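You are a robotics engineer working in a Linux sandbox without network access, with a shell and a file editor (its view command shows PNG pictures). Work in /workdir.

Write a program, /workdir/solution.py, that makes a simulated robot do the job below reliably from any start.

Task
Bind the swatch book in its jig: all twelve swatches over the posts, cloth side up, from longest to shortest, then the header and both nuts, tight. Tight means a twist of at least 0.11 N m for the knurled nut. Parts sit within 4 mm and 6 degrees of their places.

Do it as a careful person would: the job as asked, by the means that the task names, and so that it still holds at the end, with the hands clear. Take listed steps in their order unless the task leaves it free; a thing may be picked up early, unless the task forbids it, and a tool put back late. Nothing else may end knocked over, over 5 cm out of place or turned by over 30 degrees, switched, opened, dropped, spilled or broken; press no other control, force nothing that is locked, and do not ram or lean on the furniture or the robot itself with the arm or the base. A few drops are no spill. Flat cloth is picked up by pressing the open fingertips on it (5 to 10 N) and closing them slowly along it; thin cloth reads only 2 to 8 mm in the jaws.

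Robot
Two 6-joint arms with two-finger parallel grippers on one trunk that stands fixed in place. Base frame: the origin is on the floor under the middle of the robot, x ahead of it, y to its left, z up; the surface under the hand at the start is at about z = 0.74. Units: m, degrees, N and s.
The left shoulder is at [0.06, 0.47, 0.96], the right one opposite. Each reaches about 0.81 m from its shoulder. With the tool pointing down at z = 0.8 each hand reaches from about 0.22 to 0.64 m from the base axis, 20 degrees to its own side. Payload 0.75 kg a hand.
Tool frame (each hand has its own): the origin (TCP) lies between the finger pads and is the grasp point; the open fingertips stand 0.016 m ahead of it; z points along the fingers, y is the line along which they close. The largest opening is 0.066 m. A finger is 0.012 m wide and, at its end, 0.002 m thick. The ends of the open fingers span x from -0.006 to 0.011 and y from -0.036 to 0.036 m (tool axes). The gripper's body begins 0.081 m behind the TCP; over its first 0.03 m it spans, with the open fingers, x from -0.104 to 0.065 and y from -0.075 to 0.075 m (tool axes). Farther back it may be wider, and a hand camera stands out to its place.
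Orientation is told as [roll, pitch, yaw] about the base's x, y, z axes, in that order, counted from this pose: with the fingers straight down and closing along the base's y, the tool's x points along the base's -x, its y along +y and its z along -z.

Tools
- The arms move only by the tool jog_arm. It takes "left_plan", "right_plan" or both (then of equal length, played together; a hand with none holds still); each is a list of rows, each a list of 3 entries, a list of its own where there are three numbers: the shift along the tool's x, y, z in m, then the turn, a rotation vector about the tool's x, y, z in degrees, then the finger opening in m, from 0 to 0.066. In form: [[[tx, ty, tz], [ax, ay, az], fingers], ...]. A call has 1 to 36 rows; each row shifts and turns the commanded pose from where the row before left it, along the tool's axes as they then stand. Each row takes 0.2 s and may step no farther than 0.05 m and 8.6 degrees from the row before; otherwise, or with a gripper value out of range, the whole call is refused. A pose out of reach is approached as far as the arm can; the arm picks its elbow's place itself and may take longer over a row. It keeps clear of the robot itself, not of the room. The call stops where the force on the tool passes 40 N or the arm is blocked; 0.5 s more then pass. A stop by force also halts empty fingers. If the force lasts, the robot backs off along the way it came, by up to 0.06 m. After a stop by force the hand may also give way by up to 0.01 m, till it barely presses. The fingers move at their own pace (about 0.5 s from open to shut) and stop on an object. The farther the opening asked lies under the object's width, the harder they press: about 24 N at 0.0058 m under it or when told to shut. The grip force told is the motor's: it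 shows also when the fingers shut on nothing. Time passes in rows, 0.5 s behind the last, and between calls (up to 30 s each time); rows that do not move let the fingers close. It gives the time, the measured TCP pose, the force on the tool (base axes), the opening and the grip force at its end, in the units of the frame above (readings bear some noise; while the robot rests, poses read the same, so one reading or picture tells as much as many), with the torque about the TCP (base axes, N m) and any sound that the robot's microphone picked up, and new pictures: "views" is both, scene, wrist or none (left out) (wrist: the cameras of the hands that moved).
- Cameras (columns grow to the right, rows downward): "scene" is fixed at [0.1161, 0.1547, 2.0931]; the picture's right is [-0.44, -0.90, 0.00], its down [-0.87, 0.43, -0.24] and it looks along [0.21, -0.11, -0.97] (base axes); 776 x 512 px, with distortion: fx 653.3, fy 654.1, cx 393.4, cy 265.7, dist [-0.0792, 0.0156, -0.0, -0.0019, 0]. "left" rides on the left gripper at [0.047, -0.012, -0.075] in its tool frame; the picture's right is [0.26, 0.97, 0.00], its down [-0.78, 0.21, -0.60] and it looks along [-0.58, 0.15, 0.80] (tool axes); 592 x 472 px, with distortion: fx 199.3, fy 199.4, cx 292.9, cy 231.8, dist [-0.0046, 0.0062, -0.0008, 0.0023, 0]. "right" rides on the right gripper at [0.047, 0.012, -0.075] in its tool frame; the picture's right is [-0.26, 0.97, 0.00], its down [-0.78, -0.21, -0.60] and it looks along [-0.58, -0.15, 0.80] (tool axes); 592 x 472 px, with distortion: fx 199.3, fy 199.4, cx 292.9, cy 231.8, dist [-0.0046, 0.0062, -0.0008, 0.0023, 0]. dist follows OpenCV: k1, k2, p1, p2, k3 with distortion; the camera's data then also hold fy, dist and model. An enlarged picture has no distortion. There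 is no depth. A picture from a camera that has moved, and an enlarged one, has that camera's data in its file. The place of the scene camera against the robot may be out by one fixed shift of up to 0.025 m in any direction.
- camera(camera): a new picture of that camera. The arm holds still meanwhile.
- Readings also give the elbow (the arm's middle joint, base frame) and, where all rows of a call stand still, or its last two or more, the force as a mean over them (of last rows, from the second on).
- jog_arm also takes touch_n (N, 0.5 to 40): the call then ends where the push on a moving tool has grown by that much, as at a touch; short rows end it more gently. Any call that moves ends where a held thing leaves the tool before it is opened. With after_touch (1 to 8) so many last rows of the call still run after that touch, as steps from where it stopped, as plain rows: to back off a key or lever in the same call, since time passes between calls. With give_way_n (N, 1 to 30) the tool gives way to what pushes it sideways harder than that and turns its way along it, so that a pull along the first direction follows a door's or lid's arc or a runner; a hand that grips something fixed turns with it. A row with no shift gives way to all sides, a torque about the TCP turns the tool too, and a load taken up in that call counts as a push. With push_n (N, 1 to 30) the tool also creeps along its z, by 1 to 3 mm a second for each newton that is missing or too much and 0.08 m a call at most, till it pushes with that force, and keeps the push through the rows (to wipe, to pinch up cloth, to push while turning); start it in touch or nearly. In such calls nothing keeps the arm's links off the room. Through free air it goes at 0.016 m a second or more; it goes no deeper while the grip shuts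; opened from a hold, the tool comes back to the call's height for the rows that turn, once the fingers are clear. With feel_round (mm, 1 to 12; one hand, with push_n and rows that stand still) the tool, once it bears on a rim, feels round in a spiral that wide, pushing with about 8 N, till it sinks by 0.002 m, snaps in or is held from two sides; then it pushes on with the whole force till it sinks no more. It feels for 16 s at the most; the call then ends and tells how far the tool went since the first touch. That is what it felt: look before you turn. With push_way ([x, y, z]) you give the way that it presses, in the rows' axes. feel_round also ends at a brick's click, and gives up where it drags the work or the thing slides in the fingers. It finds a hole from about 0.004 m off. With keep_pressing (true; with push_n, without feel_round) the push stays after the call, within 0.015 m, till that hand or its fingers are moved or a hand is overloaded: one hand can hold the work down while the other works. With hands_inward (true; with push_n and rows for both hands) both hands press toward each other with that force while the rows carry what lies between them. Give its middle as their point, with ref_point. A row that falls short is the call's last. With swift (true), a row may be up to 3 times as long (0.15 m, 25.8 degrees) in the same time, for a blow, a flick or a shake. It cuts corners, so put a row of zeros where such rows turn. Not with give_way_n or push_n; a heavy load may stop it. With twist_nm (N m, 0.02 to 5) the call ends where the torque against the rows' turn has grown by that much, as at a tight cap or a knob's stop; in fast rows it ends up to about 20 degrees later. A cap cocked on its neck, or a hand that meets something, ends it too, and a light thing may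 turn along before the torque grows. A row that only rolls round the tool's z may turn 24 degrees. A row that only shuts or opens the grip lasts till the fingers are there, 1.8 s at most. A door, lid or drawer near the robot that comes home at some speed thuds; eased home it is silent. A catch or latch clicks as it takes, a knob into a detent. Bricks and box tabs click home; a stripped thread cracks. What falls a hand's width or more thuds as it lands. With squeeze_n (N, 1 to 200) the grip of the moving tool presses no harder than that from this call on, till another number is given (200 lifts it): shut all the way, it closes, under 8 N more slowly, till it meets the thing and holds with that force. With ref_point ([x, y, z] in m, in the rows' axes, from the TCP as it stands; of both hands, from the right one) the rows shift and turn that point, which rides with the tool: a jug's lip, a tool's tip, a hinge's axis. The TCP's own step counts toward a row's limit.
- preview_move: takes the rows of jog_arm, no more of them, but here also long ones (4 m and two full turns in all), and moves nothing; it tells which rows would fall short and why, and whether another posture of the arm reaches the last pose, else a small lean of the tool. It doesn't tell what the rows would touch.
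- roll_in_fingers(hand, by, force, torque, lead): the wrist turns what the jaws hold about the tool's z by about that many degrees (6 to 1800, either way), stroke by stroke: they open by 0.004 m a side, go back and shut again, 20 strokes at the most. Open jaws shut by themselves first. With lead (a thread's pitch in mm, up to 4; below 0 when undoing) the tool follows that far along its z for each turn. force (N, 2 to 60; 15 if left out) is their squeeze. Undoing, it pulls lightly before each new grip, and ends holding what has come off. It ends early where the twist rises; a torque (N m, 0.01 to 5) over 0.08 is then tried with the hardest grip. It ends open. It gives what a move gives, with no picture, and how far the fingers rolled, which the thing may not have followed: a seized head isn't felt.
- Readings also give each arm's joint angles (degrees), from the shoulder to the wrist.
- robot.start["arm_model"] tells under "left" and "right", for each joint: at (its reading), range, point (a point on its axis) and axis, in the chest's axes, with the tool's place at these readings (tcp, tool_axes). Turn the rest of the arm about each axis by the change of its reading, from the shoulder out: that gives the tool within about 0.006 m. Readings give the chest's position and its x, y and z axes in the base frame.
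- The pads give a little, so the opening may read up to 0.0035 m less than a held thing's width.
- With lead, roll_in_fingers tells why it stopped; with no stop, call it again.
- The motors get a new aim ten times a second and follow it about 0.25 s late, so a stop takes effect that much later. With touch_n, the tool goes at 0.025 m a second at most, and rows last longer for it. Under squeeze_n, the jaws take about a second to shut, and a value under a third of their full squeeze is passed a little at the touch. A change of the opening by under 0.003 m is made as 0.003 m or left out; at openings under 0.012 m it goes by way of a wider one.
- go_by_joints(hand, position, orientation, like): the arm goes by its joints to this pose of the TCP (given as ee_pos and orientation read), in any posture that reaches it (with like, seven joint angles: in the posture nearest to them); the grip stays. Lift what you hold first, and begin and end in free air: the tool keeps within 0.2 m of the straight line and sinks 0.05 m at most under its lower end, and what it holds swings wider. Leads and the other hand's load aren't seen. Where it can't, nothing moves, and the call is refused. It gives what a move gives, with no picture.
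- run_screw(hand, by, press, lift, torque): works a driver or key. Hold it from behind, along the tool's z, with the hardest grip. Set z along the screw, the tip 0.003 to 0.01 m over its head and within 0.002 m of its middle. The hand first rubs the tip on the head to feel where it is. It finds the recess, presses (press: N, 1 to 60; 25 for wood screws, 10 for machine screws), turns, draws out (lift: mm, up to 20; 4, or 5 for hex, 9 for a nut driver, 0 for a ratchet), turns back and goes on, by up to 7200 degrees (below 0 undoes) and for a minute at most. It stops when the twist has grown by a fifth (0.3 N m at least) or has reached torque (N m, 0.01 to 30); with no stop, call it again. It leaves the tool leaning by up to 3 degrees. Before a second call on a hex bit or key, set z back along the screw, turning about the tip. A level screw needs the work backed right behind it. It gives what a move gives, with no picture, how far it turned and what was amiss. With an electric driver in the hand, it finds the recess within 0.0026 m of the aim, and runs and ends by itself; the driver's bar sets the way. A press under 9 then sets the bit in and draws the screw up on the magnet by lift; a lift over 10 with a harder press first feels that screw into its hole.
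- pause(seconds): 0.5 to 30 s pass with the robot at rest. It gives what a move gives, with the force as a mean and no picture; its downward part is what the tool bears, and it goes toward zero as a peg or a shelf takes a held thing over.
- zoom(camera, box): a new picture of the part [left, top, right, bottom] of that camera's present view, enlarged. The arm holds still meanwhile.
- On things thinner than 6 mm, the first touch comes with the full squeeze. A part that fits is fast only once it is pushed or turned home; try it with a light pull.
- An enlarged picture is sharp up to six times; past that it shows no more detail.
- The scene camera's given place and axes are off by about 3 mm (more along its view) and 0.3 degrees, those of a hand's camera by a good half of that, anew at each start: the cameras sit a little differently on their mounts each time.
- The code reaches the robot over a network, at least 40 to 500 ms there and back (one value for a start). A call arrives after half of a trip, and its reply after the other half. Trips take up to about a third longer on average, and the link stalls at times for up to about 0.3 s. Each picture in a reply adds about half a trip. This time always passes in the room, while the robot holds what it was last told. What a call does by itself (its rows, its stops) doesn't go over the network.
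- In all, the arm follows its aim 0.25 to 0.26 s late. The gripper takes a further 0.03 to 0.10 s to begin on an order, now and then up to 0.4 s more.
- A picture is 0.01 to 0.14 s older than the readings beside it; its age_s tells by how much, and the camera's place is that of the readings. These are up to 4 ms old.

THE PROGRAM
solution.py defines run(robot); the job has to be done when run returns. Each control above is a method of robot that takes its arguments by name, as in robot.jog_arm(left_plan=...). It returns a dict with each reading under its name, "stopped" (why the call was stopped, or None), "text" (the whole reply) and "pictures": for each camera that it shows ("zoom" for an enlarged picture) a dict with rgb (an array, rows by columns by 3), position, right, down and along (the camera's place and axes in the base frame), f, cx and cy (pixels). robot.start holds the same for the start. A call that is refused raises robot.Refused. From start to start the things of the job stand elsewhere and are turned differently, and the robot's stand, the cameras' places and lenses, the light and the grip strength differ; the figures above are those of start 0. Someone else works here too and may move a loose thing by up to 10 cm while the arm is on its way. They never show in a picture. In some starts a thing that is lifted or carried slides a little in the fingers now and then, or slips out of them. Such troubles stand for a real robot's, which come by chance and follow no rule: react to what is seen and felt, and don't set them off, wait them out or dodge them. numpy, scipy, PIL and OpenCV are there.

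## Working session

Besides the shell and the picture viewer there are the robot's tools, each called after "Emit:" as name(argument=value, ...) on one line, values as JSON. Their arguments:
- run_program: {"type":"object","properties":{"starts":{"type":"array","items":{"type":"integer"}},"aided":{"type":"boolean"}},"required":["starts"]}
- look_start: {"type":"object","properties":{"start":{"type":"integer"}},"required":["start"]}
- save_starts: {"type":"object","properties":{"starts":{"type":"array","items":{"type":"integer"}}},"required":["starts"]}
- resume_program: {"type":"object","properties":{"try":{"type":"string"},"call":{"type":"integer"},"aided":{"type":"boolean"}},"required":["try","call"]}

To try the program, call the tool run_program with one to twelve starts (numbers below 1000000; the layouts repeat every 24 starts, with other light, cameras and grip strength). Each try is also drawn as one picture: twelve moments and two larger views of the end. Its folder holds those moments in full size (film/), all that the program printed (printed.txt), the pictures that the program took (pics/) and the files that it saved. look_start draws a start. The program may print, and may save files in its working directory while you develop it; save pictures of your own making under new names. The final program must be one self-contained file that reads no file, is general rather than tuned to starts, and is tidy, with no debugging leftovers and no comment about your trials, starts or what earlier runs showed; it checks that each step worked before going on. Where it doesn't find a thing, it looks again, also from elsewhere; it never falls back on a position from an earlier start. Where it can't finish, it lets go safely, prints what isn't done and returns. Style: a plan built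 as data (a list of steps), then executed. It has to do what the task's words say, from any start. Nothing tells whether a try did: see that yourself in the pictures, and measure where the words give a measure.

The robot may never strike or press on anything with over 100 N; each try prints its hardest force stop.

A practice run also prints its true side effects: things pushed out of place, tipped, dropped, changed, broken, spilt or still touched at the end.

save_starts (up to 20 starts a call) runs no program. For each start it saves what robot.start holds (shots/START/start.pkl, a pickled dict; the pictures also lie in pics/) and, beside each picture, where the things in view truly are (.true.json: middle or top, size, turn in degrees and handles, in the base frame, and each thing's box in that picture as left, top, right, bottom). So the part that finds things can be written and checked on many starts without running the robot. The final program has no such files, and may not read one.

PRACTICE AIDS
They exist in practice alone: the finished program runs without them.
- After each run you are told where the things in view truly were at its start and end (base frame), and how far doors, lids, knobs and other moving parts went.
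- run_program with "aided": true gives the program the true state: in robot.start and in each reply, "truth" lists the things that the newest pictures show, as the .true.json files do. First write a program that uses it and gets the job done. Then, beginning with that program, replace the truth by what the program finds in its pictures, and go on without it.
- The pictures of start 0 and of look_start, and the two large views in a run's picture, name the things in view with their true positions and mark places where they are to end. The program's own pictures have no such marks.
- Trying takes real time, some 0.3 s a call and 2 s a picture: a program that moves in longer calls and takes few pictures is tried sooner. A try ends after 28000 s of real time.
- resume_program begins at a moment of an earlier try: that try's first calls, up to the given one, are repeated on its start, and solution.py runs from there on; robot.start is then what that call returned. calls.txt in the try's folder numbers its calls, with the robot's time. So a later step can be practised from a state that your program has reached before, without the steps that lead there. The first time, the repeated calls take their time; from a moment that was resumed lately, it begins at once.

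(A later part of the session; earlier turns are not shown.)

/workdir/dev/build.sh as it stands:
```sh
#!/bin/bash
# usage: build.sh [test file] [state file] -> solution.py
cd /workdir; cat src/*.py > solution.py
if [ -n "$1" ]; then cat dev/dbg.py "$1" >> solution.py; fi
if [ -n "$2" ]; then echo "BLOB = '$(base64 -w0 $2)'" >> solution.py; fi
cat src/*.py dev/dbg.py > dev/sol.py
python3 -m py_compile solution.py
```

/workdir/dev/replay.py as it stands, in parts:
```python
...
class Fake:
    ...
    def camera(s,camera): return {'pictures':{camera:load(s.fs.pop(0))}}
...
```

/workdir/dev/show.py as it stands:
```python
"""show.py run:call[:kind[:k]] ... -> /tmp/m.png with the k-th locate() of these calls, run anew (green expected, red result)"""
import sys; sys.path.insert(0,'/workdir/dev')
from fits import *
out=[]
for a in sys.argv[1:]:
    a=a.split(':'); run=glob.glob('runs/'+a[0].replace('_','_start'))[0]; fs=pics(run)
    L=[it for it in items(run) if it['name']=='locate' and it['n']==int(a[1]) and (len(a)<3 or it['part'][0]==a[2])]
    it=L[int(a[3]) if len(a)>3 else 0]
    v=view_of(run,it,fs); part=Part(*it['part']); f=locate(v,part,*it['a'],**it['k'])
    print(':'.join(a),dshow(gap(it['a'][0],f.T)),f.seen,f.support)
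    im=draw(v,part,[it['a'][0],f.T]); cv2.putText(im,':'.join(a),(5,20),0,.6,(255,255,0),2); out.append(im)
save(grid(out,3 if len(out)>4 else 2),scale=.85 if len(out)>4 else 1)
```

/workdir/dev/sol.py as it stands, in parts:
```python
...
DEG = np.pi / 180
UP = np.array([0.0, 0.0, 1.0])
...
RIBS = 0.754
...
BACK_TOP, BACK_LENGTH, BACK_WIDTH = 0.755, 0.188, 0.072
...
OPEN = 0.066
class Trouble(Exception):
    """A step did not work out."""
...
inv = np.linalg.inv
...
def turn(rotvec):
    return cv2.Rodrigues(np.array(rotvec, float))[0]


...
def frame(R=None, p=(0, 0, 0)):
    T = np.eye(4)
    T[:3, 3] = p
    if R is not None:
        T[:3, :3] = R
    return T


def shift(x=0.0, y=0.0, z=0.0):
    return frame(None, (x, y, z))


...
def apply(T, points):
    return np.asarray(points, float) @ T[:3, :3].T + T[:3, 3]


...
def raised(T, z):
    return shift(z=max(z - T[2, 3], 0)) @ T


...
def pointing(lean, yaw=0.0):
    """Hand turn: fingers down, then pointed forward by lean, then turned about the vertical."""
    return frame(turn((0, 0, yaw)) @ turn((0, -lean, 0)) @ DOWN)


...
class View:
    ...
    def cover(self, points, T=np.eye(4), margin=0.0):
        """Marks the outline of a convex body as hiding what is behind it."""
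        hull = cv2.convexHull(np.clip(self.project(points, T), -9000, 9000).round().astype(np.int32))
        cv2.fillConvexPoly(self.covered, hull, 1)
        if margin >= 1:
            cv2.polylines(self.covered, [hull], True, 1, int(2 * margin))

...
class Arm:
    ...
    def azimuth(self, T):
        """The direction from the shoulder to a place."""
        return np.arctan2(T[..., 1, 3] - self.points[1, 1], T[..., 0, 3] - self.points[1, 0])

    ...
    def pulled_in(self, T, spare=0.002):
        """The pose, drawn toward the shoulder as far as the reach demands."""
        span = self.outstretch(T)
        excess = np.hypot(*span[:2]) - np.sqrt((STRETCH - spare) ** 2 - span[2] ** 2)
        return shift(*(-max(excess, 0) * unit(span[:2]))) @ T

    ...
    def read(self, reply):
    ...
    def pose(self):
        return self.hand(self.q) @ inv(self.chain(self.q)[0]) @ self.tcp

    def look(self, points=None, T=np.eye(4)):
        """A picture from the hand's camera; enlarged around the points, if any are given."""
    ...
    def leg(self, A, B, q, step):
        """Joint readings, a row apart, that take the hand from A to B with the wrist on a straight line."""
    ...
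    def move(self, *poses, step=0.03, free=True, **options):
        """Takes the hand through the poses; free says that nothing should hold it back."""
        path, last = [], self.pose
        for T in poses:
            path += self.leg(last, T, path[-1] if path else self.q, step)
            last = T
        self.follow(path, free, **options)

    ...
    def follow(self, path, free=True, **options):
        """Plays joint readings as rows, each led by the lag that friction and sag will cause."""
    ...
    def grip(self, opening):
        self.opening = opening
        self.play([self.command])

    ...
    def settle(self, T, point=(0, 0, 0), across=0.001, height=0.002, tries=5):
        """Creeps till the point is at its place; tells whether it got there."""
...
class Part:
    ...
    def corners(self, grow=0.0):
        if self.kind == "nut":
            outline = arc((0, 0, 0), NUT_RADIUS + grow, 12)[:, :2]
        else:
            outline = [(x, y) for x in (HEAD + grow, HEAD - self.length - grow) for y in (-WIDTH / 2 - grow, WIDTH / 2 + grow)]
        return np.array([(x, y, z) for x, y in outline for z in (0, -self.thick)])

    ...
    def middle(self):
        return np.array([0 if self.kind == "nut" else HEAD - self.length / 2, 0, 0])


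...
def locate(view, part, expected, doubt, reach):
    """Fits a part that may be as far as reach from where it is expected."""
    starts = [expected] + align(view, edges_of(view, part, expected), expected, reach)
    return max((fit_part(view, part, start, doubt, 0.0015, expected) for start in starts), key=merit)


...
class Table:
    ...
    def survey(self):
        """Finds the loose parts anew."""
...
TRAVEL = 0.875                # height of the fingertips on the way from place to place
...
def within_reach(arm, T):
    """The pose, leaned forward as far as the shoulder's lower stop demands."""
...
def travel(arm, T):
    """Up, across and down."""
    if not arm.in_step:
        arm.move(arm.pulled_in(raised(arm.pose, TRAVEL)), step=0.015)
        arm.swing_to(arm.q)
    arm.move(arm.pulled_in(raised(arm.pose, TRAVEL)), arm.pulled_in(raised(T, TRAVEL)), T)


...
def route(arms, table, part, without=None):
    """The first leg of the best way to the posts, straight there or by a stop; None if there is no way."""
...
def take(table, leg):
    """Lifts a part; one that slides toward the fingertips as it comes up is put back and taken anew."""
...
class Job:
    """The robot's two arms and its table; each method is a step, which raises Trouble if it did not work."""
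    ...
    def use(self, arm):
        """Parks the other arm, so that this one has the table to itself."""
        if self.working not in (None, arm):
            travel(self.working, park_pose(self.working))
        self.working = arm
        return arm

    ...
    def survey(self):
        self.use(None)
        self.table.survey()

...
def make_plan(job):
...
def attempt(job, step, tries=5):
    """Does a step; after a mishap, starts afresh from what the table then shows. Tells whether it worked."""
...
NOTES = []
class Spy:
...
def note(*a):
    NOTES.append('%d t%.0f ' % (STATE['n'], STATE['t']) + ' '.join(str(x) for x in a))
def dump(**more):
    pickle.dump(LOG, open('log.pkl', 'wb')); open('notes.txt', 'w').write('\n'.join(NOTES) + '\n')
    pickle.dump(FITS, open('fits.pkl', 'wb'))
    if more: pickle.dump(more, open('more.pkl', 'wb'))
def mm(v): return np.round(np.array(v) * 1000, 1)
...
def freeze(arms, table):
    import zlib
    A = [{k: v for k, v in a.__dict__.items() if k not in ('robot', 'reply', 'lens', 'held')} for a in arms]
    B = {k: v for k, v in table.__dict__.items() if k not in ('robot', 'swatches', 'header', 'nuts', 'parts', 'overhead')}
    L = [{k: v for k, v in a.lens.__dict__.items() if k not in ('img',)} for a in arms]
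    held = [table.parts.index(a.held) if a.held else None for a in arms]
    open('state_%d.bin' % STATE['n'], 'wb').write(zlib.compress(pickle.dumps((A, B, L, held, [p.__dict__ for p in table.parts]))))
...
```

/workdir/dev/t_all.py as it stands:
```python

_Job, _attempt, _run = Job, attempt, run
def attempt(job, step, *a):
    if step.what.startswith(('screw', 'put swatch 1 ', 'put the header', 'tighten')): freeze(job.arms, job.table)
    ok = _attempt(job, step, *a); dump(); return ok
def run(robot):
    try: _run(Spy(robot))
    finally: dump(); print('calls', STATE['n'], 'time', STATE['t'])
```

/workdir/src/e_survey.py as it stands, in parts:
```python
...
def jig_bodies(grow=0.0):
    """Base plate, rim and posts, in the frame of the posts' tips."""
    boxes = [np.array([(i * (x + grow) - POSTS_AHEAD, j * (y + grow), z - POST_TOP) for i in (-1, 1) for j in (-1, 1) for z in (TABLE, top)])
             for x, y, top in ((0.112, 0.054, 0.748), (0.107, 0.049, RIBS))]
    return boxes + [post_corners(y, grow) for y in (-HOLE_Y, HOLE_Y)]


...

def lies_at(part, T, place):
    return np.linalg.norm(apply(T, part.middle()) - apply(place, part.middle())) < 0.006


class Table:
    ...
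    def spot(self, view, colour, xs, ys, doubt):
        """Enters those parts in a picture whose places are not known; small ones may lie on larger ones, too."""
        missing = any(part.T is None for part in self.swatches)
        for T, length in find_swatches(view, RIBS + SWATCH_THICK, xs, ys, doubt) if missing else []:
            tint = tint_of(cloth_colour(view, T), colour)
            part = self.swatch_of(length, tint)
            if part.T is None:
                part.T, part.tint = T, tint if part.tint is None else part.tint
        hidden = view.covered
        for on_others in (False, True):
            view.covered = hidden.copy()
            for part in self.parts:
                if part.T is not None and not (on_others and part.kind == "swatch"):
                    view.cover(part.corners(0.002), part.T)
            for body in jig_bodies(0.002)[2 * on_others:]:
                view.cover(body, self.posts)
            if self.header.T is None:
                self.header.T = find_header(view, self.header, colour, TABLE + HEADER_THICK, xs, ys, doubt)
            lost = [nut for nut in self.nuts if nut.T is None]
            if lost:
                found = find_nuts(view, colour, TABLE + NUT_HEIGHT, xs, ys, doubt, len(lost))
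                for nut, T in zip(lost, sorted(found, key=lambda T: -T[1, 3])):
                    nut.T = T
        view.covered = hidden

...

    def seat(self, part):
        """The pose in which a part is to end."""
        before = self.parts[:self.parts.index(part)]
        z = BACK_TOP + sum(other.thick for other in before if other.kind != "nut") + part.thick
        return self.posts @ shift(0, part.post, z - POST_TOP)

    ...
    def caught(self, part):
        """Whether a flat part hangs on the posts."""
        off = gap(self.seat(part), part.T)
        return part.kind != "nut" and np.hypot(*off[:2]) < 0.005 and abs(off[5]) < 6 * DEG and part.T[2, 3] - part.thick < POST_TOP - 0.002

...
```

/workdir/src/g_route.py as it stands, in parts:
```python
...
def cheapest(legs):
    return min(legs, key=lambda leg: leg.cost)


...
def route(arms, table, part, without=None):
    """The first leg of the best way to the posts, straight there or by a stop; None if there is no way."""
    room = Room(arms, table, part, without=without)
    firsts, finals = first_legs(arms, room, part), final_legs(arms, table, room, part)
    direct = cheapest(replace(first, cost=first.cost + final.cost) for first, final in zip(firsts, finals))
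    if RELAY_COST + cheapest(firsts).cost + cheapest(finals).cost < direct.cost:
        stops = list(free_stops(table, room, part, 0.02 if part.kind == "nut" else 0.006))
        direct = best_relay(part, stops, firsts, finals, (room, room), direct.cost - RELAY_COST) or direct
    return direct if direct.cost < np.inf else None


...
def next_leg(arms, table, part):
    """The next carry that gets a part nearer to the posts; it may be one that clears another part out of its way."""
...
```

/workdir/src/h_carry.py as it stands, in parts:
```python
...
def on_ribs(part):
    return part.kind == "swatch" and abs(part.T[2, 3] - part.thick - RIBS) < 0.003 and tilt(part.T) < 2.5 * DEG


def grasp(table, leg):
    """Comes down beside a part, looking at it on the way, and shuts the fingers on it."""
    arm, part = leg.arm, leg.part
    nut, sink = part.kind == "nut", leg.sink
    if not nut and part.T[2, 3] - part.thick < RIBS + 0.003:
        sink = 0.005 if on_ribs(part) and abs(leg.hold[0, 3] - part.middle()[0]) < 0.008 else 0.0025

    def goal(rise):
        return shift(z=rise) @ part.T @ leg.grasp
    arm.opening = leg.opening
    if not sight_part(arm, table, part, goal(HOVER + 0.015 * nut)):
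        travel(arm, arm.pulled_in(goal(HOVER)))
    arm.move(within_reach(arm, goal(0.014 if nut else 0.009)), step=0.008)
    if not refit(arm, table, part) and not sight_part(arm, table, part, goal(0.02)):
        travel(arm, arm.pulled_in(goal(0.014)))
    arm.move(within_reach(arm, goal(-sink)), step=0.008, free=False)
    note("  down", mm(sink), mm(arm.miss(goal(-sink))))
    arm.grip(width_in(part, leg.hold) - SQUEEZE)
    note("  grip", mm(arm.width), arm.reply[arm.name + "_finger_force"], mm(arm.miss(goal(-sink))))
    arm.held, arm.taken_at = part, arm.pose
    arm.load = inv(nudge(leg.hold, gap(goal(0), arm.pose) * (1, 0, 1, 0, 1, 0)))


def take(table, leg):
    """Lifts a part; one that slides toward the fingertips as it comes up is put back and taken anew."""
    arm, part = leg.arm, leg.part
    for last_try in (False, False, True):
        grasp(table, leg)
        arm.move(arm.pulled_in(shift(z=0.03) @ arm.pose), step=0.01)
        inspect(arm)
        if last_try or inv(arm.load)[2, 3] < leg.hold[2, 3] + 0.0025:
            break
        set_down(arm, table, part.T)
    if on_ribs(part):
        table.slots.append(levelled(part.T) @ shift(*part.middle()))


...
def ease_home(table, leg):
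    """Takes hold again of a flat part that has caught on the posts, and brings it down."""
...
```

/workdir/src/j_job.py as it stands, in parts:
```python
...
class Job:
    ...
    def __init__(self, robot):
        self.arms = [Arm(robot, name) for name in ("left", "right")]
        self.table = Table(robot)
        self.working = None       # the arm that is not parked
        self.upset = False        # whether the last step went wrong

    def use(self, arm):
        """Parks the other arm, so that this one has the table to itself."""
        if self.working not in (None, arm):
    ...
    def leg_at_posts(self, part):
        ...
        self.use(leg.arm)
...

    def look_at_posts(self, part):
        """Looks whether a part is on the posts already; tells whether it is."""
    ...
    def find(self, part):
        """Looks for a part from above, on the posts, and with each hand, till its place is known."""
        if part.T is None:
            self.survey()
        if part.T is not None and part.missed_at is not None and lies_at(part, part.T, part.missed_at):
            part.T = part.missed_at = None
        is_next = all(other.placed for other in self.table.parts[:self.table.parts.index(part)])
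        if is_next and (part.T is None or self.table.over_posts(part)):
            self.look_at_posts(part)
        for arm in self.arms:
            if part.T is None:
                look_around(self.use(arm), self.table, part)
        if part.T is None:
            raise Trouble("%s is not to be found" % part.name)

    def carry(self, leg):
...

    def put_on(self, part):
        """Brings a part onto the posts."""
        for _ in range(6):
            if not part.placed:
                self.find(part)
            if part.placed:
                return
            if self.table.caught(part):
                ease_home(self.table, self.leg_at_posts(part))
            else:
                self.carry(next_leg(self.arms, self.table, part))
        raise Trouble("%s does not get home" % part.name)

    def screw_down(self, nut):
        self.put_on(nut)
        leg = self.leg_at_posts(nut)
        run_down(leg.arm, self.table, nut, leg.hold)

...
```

```bash
cd /workdir; python3 dev/show.py 031_86:112 031_86:116 031_86:121 031_86:151 | cut -c1-100; grep -h -B3 "left the tool\|not in the fingers" runs/0{26,27,28,31}_start*/notes.txt | grep -v "fit \|settle" | cut -c1-170 | head -30
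```

```text
031_86:112 [-0.4 -0.   0.1] [ 0.2 -0.   0.2] [1.   1.   0.42 0.   1.  ] [1.   1.   0.76 0.   1.  ]
031_86:116 [ 0.5 -0.2  0.4] [ 0.4 -0.2  0. ] [1.   1.   0.33 0.   1.  ] [1.  1.  0.8 0.  1. ]
031_86:121 [-0.3  0.   4. ] [-0.  -3.4 -0.1] [1.   1.   0.32 0.   1.  ] [1. 1. 1. 0. 1.]
031_86:151 [0.2 0.2 0.4] [-0.  -0.1  0.3] [1.   1.   0.42 0.   1.  ] [1. 1. 1. 0. 1.]
209 t306   down [-0.3 -0.1 -1. ] [-0.1  0.  -0. ] [0.3 0.  1. ]
210 t308   grip 56.9 29.1 [ 0.1 -0.6 -0. ]
212 t309   inspect [-1.   0.1 -0.1] [-0.1 -0.4 -0.1] [1.   1.   0.33 0.  ] [1. 1. 1. 0.] at [ 469.4 -256.9  787.9] yaw 20.2 tilt [-0.2 -0. ]
213 t314 !!!! Stopped('stopped in row 19 (right hand): the held thing left the tool; the commanded pose is now the measured one')
--
364 t584    post score 1.14 fall 42
364 t584   posts [ 0.6  0.1 -0.1]
366 t588 !!!! Stopped('stopped in row 1 (left hand): the held thing left the tool; the commanded pose is now the measured one')
--
177 t383    lowered [ 0.8 -1.1  4.8]
178 t383   inspect [-1.3  0.3 -0.8] [ 0.2  0.4 -0.1] [1.   1.   0.35 0.  ] [0.67 0.91 1.   0.  ] at [577.2  82.7 804. ] yaw 0.3 tilt [-4.1 -0.1]
178 t383   DEPTH swatch 1 left 2.0 45.0 34.4 [-0.9 -0.7]
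179 t387 !!!! Stopped('stopped in row 14 (left hand): the held thing left the tool; the commanded pose is now the measured one')
--
93 t163   grip 56.7 32.5 [ 2.6 -0.6  0.4]
95 t165   inspect [0.5 0.2 0.8] [-0.3 -0.5 -0. ] at [484.1 249.4 789.7] yaw -8.9 tilt [-0.5  0.1] depth 7.0
96 t170 !!!! Stopped('stopped in row 17 (left hand): the held thing left the tool; the commanded pose is now the measured one')
```

View /tmp/m.png

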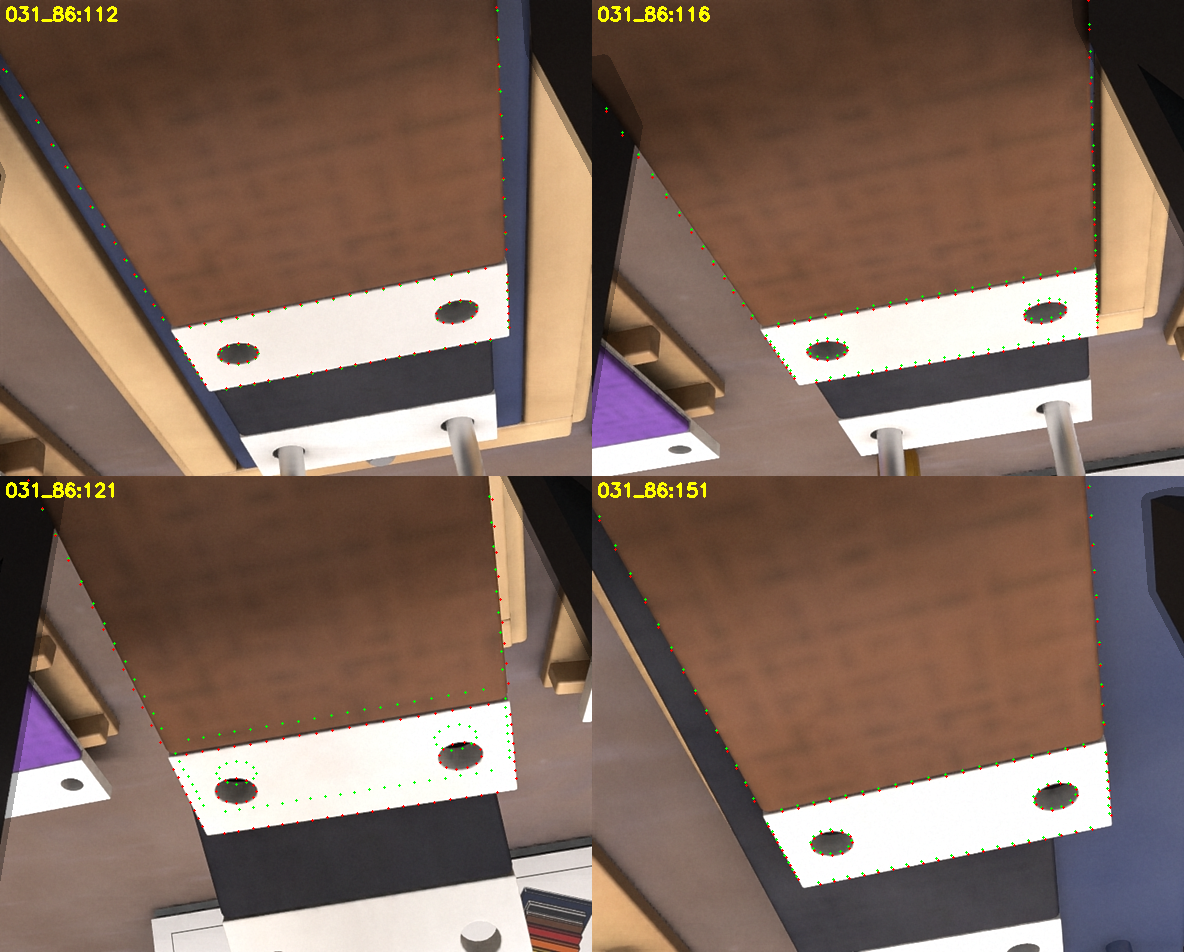

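```bash
cd /workdir; python3 - <<'EOF'
p='src/e_survey.py'; s=open(p).read()
s=s.replace('''    def seat(self, part):
        """The pose in which a part is to end."""
        before = self.parts[:self.parts.index(part)]
        z = BACK_TOP + sum(other.thick for other in before if other.kind != "nut") + part.thick
''','''    def under(self, part):
        """The flat parts that go over the posts before this one."""
        return [other for other in self.parts[:self.parts.index(part)] if other.kind != "nut"]

    def seat(self, part):
        """The pose in which a part is to end."""
        z = BACK_TOP + sum(other.thick for other in self.under(part)) + part.thick
''')
s=s.replace('''def lies_at(part, T, place):''','''def on_others(part):
    """Whether a flat part lies so high that there may be another one under it."""
    return part.kind != "nut" and apply(part.T, part.middle())[2] - part.thick > RIBS + 0.003


def lies_at(part, T, place):''')
s=s.replace('''        for on_others in (False, True):
            view.covered = hidden.copy()
            for part in self.parts:
                if part.T is not None and not (on_others and part.kind == "swatch"):
                    view.cover(part.corners(0.002), part.T)
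            for body in jig_bodies(0.002)[2 * on_others:]:''','''        for on_top in (False, True):
            view.covered = hidden.copy()
            for part in self.parts:
                if part.T is not None and not (on_top and part.kind == "swatch"):
                    view.cover(part.corners(0.002), part.T)
            for body in jig_bodies(0.002)[2 * on_top:]:''')
open(p,'w').write(s)

p='src/h_carry.py'; s=open(p).read()
s=s.replace('''def grasp(table, leg):
    """Comes down beside a part, looking at it on the way, and shuts the fingers on it."""
    arm, part = leg.arm, leg.part
    nut, sink = part.kind == "nut", leg.sink
    if not nut and part.T[2, 3] - part.thick < RIBS + 0.003:
        sink = 0.005 if on_ribs(part) and abs(leg.hold[0, 3] - part.middle()[0]) < 0.008 else 0.0025

''','''def sink_for(leg):
    """How much deeper than the hold the fingers go: well under a flat part where there is room, never to one below it."""
    part = leg.part
    if part.kind == "nut":
        return leg.sink
    if on_others(part):
        return -0.0012
    return 0.005 if on_ribs(part) and abs(leg.hold[0, 3] - part.middle()[0]) < 0.008 else 0.0025


def grasp(table, leg):
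    """Comes down beside a part, looking at it on the way, and shuts the fingers on it."""
    arm, part, nut = leg.arm, leg.part, leg.part.kind == "nut"

''')
s=s.replace('''        travel(arm, arm.pulled_in(goal(0.014)))
    arm.move(within_reach(arm, goal(-sink)), step=0.008, free=False)
''','''        travel(arm, arm.pulled_in(goal(0.014)))
    sink = sink_for(leg)
    arm.move(within_reach(arm, goal(-sink)), step=0.008, free=False)
    if sink < 0:
        arm.settle(goal(-sink), across=0.003, height=0.0007, tries=3)
''')
s=s.replace("if last_try or inv(arm.load)[2, 3] < leg.hold[2, 3] + 0.0025:","if last_try or inv(arm.load)[2, 3] < leg.hold[2, 3] + 0.0025 - min(sink_for(leg), 0):")
open(p,'w').write(s)

p='src/g_route.py'; s=open(p).read()
s=s.replace('''    direct = cheapest(replace(first, cost=first.cost + final.cost) for first, final in zip(firsts, finals))
''','''    direct = cheapest(replace(first, cost=first.cost + final.cost + 12 * on_others(part)) for first, final in zip(firsts, finals))
''')
open(p,'w').write(s)

p='src/j_job.py'; s=open(p).read()
s=s.replace('''        self.upset = False        # whether the last step went wrong
''','''        self.upset = False        # whether the last step went wrong
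        self.stack_seen = True    # whether the stack has been looked at since then
''')
s=s.replace('''        self.upset = False


@dataclass''','''        self.upset = self.stack_seen = False


@dataclass''')
s=s.replace("is_next = all(other.placed for other in self.table.parts[:self.table.parts.index(part)])\n        if is_next and (part.T","if all(other.placed for other in self.table.under(part)) and (part.T")
i=s.index("    def put_on("); j=s.index("    def screw_down")
s=s[:i]+'''    def check_stack(self, top):
        top.placed = False
        self.stack_seen = self.look_at_posts(top)
        if not self.stack_seen:
            top.T = None

    def put_on(self, part):
        """Brings a part onto the posts, after any that belongs under it and has come off."""
        for _ in range(12):
            due = next((other for other in self.table.under(part) + [part] if not other.placed), None)
            if due is None:
                return
            self.find(due)
            if due.placed:
                continue
            if self.table.caught(due):
                ease_home(self.table, self.leg_at_posts(due))
            elif not self.stack_seen and due.kind != "nut" and self.table.under(due) and not on_others(due):
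                self.check_stack(self.table.under(due)[-1])
            else:
                self.carry(next_leg(self.arms, self.table, due))
        raise Trouble("%s does not get home" % part.name)

'''+s[j:]
open(p,'w').write(s)
EOF
grep -n "part.T is None or self.table.over_posts" src/j_job.py; dev/build.sh dev/t_all.py; python3 dev/show.py 028_80:695 028_80:697 028_80:699 2>&1 | cut -c1-100 | tail -3; sed -n '/^68[0-9] /,$p' runs/028_start80/notes.txt | cut -c1-140 | head -20
```

```text
56:        if all(other.placed for other in self.table.under(part)) and (part.T is None or self.table.over_posts(part)):
    it=L[int(a[3]) if len(a)>3 else 0]
       ~^^^^^^^^^^^^^^^^^^^^^^^^^^^^^^
IndexError: list index out of range
680 t1026   inspect [-2.8 -0.1 -2. ] [ 1.7  1.6 -0. ] [0.71 0.79] [0.59 0.36] at [482.   48.7 785.5] yaw -68.7 tilt [-1.1 -1.8]
680 t1026   inspect [ 0.4 -0.6  2.3] [ 1.6 -7.   0.1] [0.79 0.5 ] [0.58 0.21] at [482.7  45.5 789.8] yaw -68.4 tilt [-4.1  6.1]
680 t1026   inspect [-1.9 -0.7 -1.4] [ 4.6  8.8 -0.3] [0.75 0.75] [0.56 0.33] at [481.7  47.7 786. ] yaw -69.3 tilt [-1.1 -9.6]
680 t1026   inspect [-0.8 -1.3  3.1] [ 0.9 -9.9  0.1] [0.83 0.5 ] [0.4  0.21] at [481.6  46.4 790.6] yaw -68.4 tilt [-4.5  9.1]
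680 t1026   inspect [ 1.6 -0.6 -1.6] [ 3.8 21.6 -0.5] [0.75 0.71] [0.83 0.3 ] at [483.2  44.4 785.9] yaw -69.9 tilt [  4.1 -20.7]
680 t1026   inspect [-0.3  0.2  0.9] [  3.7 -17.6   0.9] [0.79 0.5 ] [0.42 0.07] at [483.2  46.5 788.4] yaw -67.2 tilt [-9.8 14.9]
680 t1026   inspect [ 5.3 -1.6 -0.1] [ 8.2 21.1 -1.9] [0.79 0.54] [1.   0.13] at [483.6  40.7 787.4] yaw -72.0 tilt [ -0.3 -21.8]
680 t1026 !!!! Trouble('the right nut is not to be seen in the fingers')
693 t1037 ==== STEP screw the right nut down 1
693 t1037 == LEG the right nut left cost 2.8 lean 39 [478.7  46.5 756.5] yaw 0.0 tilt [-0.  0.] 
695 t1046   refit the right nut [-0.   1.6  1.1] [-0.2  1.2  0. ] [1. 1.] [0.58 0.46]
695 t1046   refit the right nut [-0.1  1.8  1.3] [-0.2  2.   0. ] [1. 1.] [0.58 0.46]
695 t1046   refit the right nut [-4.7  8.  10.7] [-0.9 -0.5  0. ] [1. 1.] [0.46 0.25]
695 t1046   refit the right nut [ 2.1 -2.3 -4. ] [ 6.2  6.1 -0. ] [1. 1.] [0.5  0.43]
695 t1046   refit the right nut [-6.1 10.4 13.5] [-1.5  0.2  0. ] [1. 1.] [0.42 0.18]
695 t1046   refit the right nut [ 10.7 -16.5 -13. ] [-5.8  2.2 -0. ] [1. 1.] [0.33 0.39]
695 t1046 !!!! Trouble('the right nut is not where it was')
705 t1053 ==== STEP screw the right nut down 2
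714 t1064   header [ 0.5 -0.9  0.4] [-0.3  0.1 -0.7] [0.17 0.71] [0.5 1. ]
714 t1064   NUT [-0.  -0.5  5.3] to go 6.0 [1. 1.] [0.08 0.29] ([0.528, -0.011, 0.832], -176.0, 0)
```

```bash
cd /workdir; python3 dev/show.py 028_80:695 028_80:695:nut:2 | cut -c1-100
```

```text
028_80:695 [0.  1.5 1.1] [-0.2  1.2  0. ] [1. 1.] [0.58 0.46]
028_80:695:nut:2 [ 3.2 -4.4 -4.7] [-0.1  2.9  0. ] [1. 1.] [0.58 0.46]
```

View /tmp/m.png

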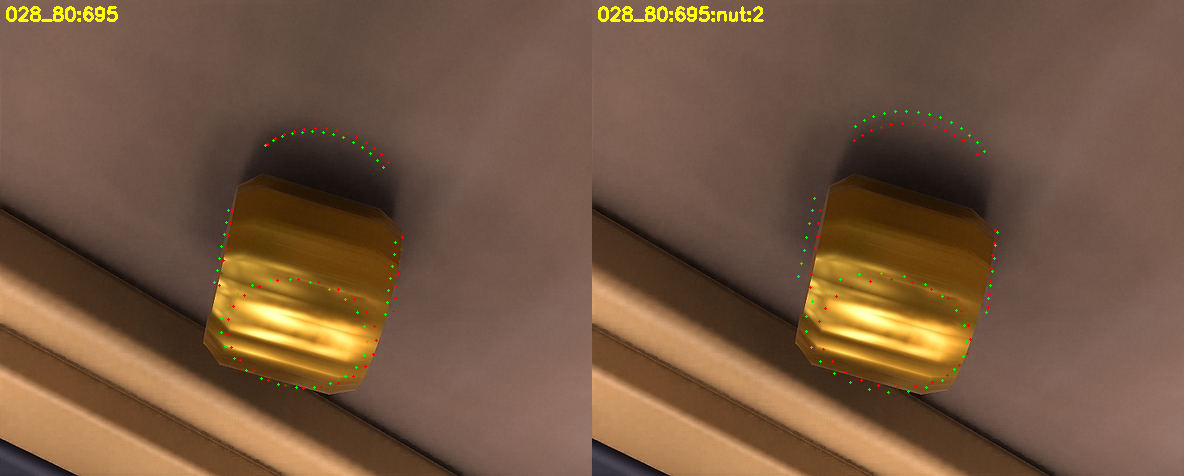

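```bash
cd /workdir; cat > dev/t_nutdrop.py <<'EOF'

def run(robot):
    robot = Spy(robot)
    try:
        job = Job(robot); table = job.table
        for step in make_plan(job)[:5]: attempt(job, step)
        freeze(job.arms, table)
        def nuts(): 
            robot.camera(camera='scene'); return [t for t in robot.truth if 'nut' in t['name']]
        job.use(None); tr = nuts()
        off = np.mean([n.T[:2, 3] for n in table.nuts], axis=0) - np.mean([t['centre'][:2] for t in tr], axis=0)
        for k, nut in enumerate(table.nuts):
            leg = route(job.arms, table, nut); arm = job.use(leg.arm)
            take(table, leg)
            goal = table.posts[:2, 3] + [(0.07, 0.1 * arm.side), (-0.27, 0.07 * arm.side)][k]
            T = arm.pose.copy(); T[:2, 3] = goal; T[2, 3] = TRAVEL
            arm.move(arm.pulled_in(raised(arm.pose, TRAVEL)))
            path = arm.leg(arm.pose, arm.pulled_in(T), arm.q, 0.03)
            arm.follow(path[:-3]); arm.held = None; arm.opening = 0.022; arm.follow(path[-3:]); robot.pause(seconds=2)
            job.use(None); tr = nuts(); note('DROP', mm(goal - off), [(t['centre'], t['yaw'], t['tilt']) for t in tr])
            table.survey(); note('FOUND', [None if n.T is None else mm(n.T[:2, 3] - off) for n in table.nuts])
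        for t in tr:
            if t['tilt'] > 30:
                p = np.r_[t['centre'][:2] + off, t['centre'][2]]
                arm = job.use(min(job.arms, key=lambda a: np.linalg.norm(a.points[1, :2] - p[:2]))); arm.opening = OPEN
                for yaw in (-135, -90, -45, 0, 45, 90, 135, 170):
                    try:
                        travel(arm, arm.pulled_in(shift(*p + 0.045 * UP) @ pointing(10 * DEG, arm.azimuth(shift(*p)) + yaw * DEG)))
                        v = arm.look(table.nuts[0].corners(0.014), shift(*p + 0.008 * UP)); locate(v, table.nuts[0], shift(*p + 0.008 * UP), [0.006] * 3 + [DEG] * 3, 0.012)
                        note('LOOK', yaw, t['centre'], t['yaw'], t['tilt'])
                    except Trouble as e: note('no', yaw, e)
        job.use(None)
    finally: dump()
    print('\n'.join(n for n in NOTES if 'DROP' in n or 'FOUND' in n))
EOF
dev/build.sh dev/t_nutdrop.py
```

```text
(no output)
```

Emit:
run_program(starts=[101,103,109,112], aided=true)

```text
start 101: the program crashed; ended at 113 s after 64 calls; force stops 0; side effects: wbook nut1 is still touched; picture: runs/032_start101/film.png
truly, at the start (base frame, m): black swatch middle [0.395, -0.122, 0.756], turned -93.0 degrees; brown swatch middle [0.35, 0.339, 0.756], turned -76.0 degrees; red swatch middle [0.391, -0.21, 0.756], turned -93.0 degrees; orange swatch middle [0.371, 0.253, 0.756], turned -76.0 degrees; yellow swatch middle [0.387, -0.298, 0.756], turned -93.0 degrees; green swatch middle [0.391, 0.168, 0.756], turned -76.0 degrees; teal swatch middle [0.566, -0.218, 0.756], turned -93.0 degrees; blue swatch middle [0.54, 0.295, 0.756], turned -76.0 degrees; purple swatch middle [0.57, -0.13, 0.756], turned -93.0 degrees; pink swatch middle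 [0.562, -0.306, 0.756], turned -93.0 degrees; beige swatch middle [0.52, 0.38, 0.756], turned -76.0 degrees; white swatch middle [0.561, 0.209, 0.756], turned -76.0 degrees; book header middle [0.309, 0.069, 0.745], turned 103.0 degrees; knurled nut middle [0.647, -0.117, 0.748], turned -154.0 degrees; knurled nut middle [0.627, 0.12, 0.748], turned 97.0 degrees; swatch book back middle [0.452, 0.02, 0.791], turned -90.0 degrees
truly, at the end (base frame, m): black swatch middle [0.395, -0.122, 0.756], turned -93.0 degrees; brown swatch middle [0.35, 0.339, 0.756], turned -76.0 degrees; red swatch middle [0.391, -0.21, 0.756], turned -93.0 degrees; orange swatch middle [0.371, 0.253, 0.756], turned -76.0 degrees; yellow swatch middle [0.387, -0.298, 0.756], turned -93.0 degrees; green swatch middle [0.391, 0.168, 0.756], turned -76.0 degrees; teal swatch middle [0.566, -0.218, 0.756], turned -93.0 degrees; blue swatch middle [0.54, 0.295, 0.756], turned -76.0 degrees; purple swatch middle [0.57, -0.13, 0.756], turned -93.0 degrees; pink swatch middle [0.562, -0.306, 0.756], turned -93.0 degrees; beige swatch middle [0.52, 0.38, 0.756], turned -76.0 degrees; white swatch middle [0.561, 0.209, 0.756], turned -76.0 degrees; book header middle [0.309, 0.069, 0.745], turned 103.0 degrees; knurled nut middle [0.647, -0.117, 0.748], turned -154.0 degrees; knurled nut middle [0.629, 0.121, 0.889], turned 98.0 degrees; leaflet middle [0.806, 0.077, 0.873], turned -90.0 degrees
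Traceback (most recent call last):
  File "solution.py", line 2280, in run
    arm.follow(path[:-3]); arm.held = None; arm.opening = 0.022; arm.follow(path[-3:]); robot.pause(seconds=2)
    ~~~~~~~~~~^^^^^^^^^^^
  File "solution.py", line 550, in follow
    self.learn(aims[-1] - self.q, way, self.q - before, len(path) > 1)
               ~~~~^^^^
IndexError: list index out of range

start 103: the program ran to its end; ended at 179 s after 97 calls; force stops 0; side effects: none; picture: runs/032_start103/film.png
truly, at the start (base frame, m): black swatch middle [0.373, -0.094, 0.756], turned -102.0 degrees; brown swatch middle [0.342, 0.332, 0.756], turned -84.0 degrees; red swatch middle [0.355, -0.18, 0.756], turned -102.0 degrees; orange swatch middle [0.351, 0.245, 0.756], turned -84.0 degrees; yellow swatch middle [0.336, -0.266, 0.756], turned -102.0 degrees; green swatch middle [0.36, 0.157, 0.756], turned -84.0 degrees; teal swatch middle [0.526, -0.217, 0.756], turned -102.0 degrees; blue swatch middle [0.525, 0.263, 0.756], turned -84.0 degrees; purple swatch middle [0.544, -0.131, 0.756], turned -102.0 degrees; pink swatch middle [0.507, -0.303, 0.756], turned -102.0 degrees; beige swatch middle [0.516, 0.35, 0.756], turned -84.0 degrees; white swatch middle [0.534, 0.175, 0.756], turned -84.0 degrees; book header middle [0.294, 0.011, 0.745], turned 99.0 degrees; knurled nut middle [0.669, 0.357, 0.748], turned 85.0 degrees; knurled nut middle [0.662, -0.212, 0.748], turned -111.0 degrees; swatch book back middle [0.452, 0.02, 0.791], turned -90.0 degrees
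truly, at the end (base frame, m): black swatch middle [0.374, -0.094, 0.757], turned -102.0 degrees; brown swatch middle [0.342, 0.332, 0.756], turned -84.0 degrees; red swatch middle [0.355, -0.18, 0.756], turned -102.0 degrees; orange swatch middle [0.351, 0.245, 0.756], turned -84.0 degrees; yellow swatch middle [0.336, -0.266, 0.756], turned -102.0 degrees; green swatch middle [0.36, 0.157, 0.756], turned -84.0 degrees; teal swatch middle [0.526, -0.217, 0.756], turned -102.0 degrees; blue swatch middle [0.525, 0.263, 0.756], turned -84.0 degrees; purple swatch middle [0.544, -0.131, 0.756], turned -102.0 degrees; pink swatch middle [0.507, -0.303, 0.756], turned -102.0 degrees; beige swatch middle [0.516, 0.35, 0.756], turned -84.0 degrees; white swatch middle [0.534, 0.175, 0.756], turned -84.0 degrees; book header middle [0.294, 0.011, 0.745], turned 99.0 degrees; knurled nut middle [0.617, 0.201, 0.748], turned 86.0 degrees; knurled nut middle [0.336, -0.081, 0.767], turned -112.0 degrees
69 t136 DROP [597.3 120.1] [([0.617, 0.201, 0.748], 86.0, 0), ([0.662, -0.212, 0.748], -111.0, 0)]
76 t136 FOUND [array([617.7, 200.9]), array([ 661.2, -213.1])]
90 t173 DROP [257.3 -49.9] [([0.617, 0.201, 0.748], 86.0, 0), ([0.336, -0.081, 0.767], -112.0, 0)]
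97 t173 FOUND [array([617.7, 200.9]), array([334.6, -80.9])]

start 109: the program ran to its end; ended at 171 s after 97 calls; force stops 0; side effects: none; picture: runs/032_start109/film.png
truly, at the start (base frame, m): black swatch middle [0.355, -0.102, 0.756], turned -86.0 degrees; brown swatch middle [0.416, 0.353, 0.756], turned -95.0 degrees; red swatch middle [0.36, -0.19, 0.756], turned -86.0 degrees; orange swatch middle [0.409, 0.265, 0.756], turned -95.0 degrees; yellow swatch middle [0.366, -0.278, 0.756], turned -86.0 degrees; green swatch middle [0.402, 0.178, 0.756], turned -95.0 degrees; teal swatch middle [0.535, -0.179, 0.756], turned -86.0 degrees; blue swatch middle [0.584, 0.251, 0.756], turned -95.0 degrees; purple swatch middle [0.529, -0.091, 0.756], turned -86.0 degrees; pink swatch middle [0.541, -0.267, 0.756], turned -86.0 degrees; beige swatch middle [0.591, 0.339, 0.756], turned -95.0 degrees; white swatch middle [0.577, 0.164, 0.756], turned -95.0 degrees; book header middle [0.279, 0.114, 0.745], turned 113.0 degrees; knurled nut middle [0.677, -0.223, 0.748], turned -42.0 degrees; knurled nut middle [0.639, -0.169, 0.748], turned 136.0 degrees; ribbed board middle [0.448, -0.185, 0.747], turned -86.0 degrees
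truly, at the end (base frame, m): black swatch middle [0.355, -0.102, 0.756], turned -86.0 degrees; brown swatch middle [0.416, 0.353, 0.756], turned -95.0 degrees; red swatch middle [0.36, -0.19, 0.756], turned -86.0 degrees; orange swatch middle [0.409, 0.265, 0.756], turned -95.0 degrees; yellow swatch middle [0.366, -0.278, 0.756], turned -86.0 degrees; green swatch middle [0.402, 0.178, 0.756], turned -95.0 degrees; teal swatch middle [0.535, -0.179, 0.756], turned -86.0 degrees; blue swatch middle [0.584, 0.251, 0.756], turned -95.0 degrees; purple swatch middle [0.529, -0.091, 0.756], turned -86.0 degrees; pink swatch middle [0.541, -0.267, 0.756], turned -86.0 degrees; beige swatch middle [0.591, 0.339, 0.756], turned -95.0 degrees; white swatch middle [0.577, 0.164, 0.756], turned -95.0 degrees; book header middle [0.279, 0.114, 0.745], turned 113.0 degrees; knurled nut middle [0.335, -0.083, 0.767], turned -44.0 degrees; knurled nut middle [0.626, -0.148, 0.748], turned 137.0 degrees
69 t131 DROP [598.2 -79.8] [([0.677, -0.223, 0.748], -42.0, 0), ([0.626, -0.148, 0.748], 137.0, 0)]
76 t131 FOUND [array([ 626. , -148.5]), array([ 677. , -223.1])]
90 t167 DROP [258.2 -49.8] [([0.335, -0.083, 0.767], -44.0, 0), ([0.626, -0.148, 0.748], 137.0, 0)]
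97 t167 FOUND [array([ 626. , -148.5]), array([336. , -83.1])]

start 112: the program crashed; ended at 105 s after 64 calls; force stops 0; side effects: wbook nut1 is still touched; picture: runs/032_start112/film.png
truly, at the start (base frame, m): black swatch middle [0.35, -0.125, 0.756], turned -88.0 degrees; brown swatch middle [0.397, 0.346, 0.756], turned -110.0 degrees; red swatch middle [0.352, -0.213, 0.756], turned -88.0 degrees; orange swatch middle [0.366, 0.263, 0.756], turned -110.0 degrees; yellow swatch middle [0.355, -0.301, 0.756], turned -88.0 degrees; green swatch middle [0.336, 0.181, 0.756], turned -110.0 degrees; teal swatch middle [0.527, -0.208, 0.756], turned -88.0 degrees; blue swatch middle [0.53, 0.203, 0.756], turned -110.0 degrees; purple swatch middle [0.525, -0.12, 0.756], turned -88.0 degrees; pink swatch middle [0.53, -0.296, 0.756], turned -88.0 degrees; beige swatch middle [0.561, 0.286, 0.756], turned -110.0 degrees; white swatch middle [0.5, 0.12, 0.756], turned -110.0 degrees; book header middle [0.298, 0.006, 0.745], turned -165.0 degrees; knurled nut middle [0.638, -0.202, 0.748], turned -126.0 degrees; knurled nut middle [0.628, 0.198, 0.748], turned -98.0 degrees; ribbed board middle [0.44, -0.211, 0.747], turned -88.0 degrees
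truly, at the end (base frame, m): black swatch middle [0.35, -0.125, 0.756], turned -88.0 degrees; brown swatch middle [0.397, 0.346, 0.756], turned -110.0 degrees; red swatch middle [0.352, -0.213, 0.756], turned -88.0 degrees; orange swatch middle [0.366, 0.263, 0.756], turned -110.0 degrees; yellow swatch middle [0.355, -0.301, 0.756], turned -88.0 degrees; green swatch middle [0.336, 0.181, 0.756], turned -110.0 degrees; teal swatch middle [0.527, -0.208, 0.756], turned -88.0 degrees; blue swatch middle [0.53, 0.203, 0.756], turned -110.0 degrees; purple swatch middle [0.525, -0.12, 0.756], turned -88.0 degrees; pink swatch middle [0.53, -0.296, 0.756], turned -88.0 degrees; beige swatch middle [0.561, 0.286, 0.756], turned -110.0 degrees; white swatch middle [0.5, 0.12, 0.756], turned -110.0 degrees; book header middle [0.298, 0.006, 0.745], turned -165.0 degrees; knurled nut middle [0.638, -0.202, 0.748], turned -126.0 degrees; knurled nut middle [0.625, 0.199, 0.872], turned -98.0 degrees; ribbed board middle [0.448, 0.233, 0.747], turned -110.0 degrees
Traceback (most recent call last):
  File "solution.py", line 2280, in run
    arm.follow(path[:-3]); arm.held = None; arm.opening = 0.022; arm.follow(path[-3:]); robot.pause(seconds=2)
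    ~~~~~~~~~~^^^^^^^^^^^
  File "solution.py", line 550, in follow
    self.learn(aims[-1] - self.q, way, self.q - before, len(path) > 1)
               ~~~~^^^^
IndexError: list index out of range
```

```bash
cd /workdir; python3 - <<'EOF'
p='dev/t_nutdrop.py'; s=open(p).read()
i=s.index("            goal = table.posts"); j=s.index("            job.use(None); tr = nuts(); note('DROP'")
s=s[:i]+'''            goal = nut.T[:2, 3] - (0.015, 0)
            T = shift(*goal, 0.835) @ pointing(np.arccos(-leg.hold[2, 2]) + 62 * DEG, arm.azimuth(nut.T) + (0.5 - k) * arm.side * 0.6)
            arm.move(arm.pulled_in(raised(arm.pose, TRAVEL)), raised(T, TRAVEL), T)
            arm.held = None; arm.grip(0.03); robot.pause(seconds=2)
'''+s[j:]
s=s.replace("(-135, -90, -45, 0, 45, 90, 135, 170)","(-135, -90, -45, 0, 45, 90, 135, 170)").replace("pointing(10 * DEG, arm.azimuth(shift(*p)) + yaw * DEG)","frame(turn((0, 0, arm.azimuth(shift(*p)))) @ turn((0, -20 * DEG, 0))) @ pointing(0, yaw * DEG)")
open(p,'w').write(s)
EOF
dev/build.sh dev/t_nutdrop.py
```

```text
(no output)
```

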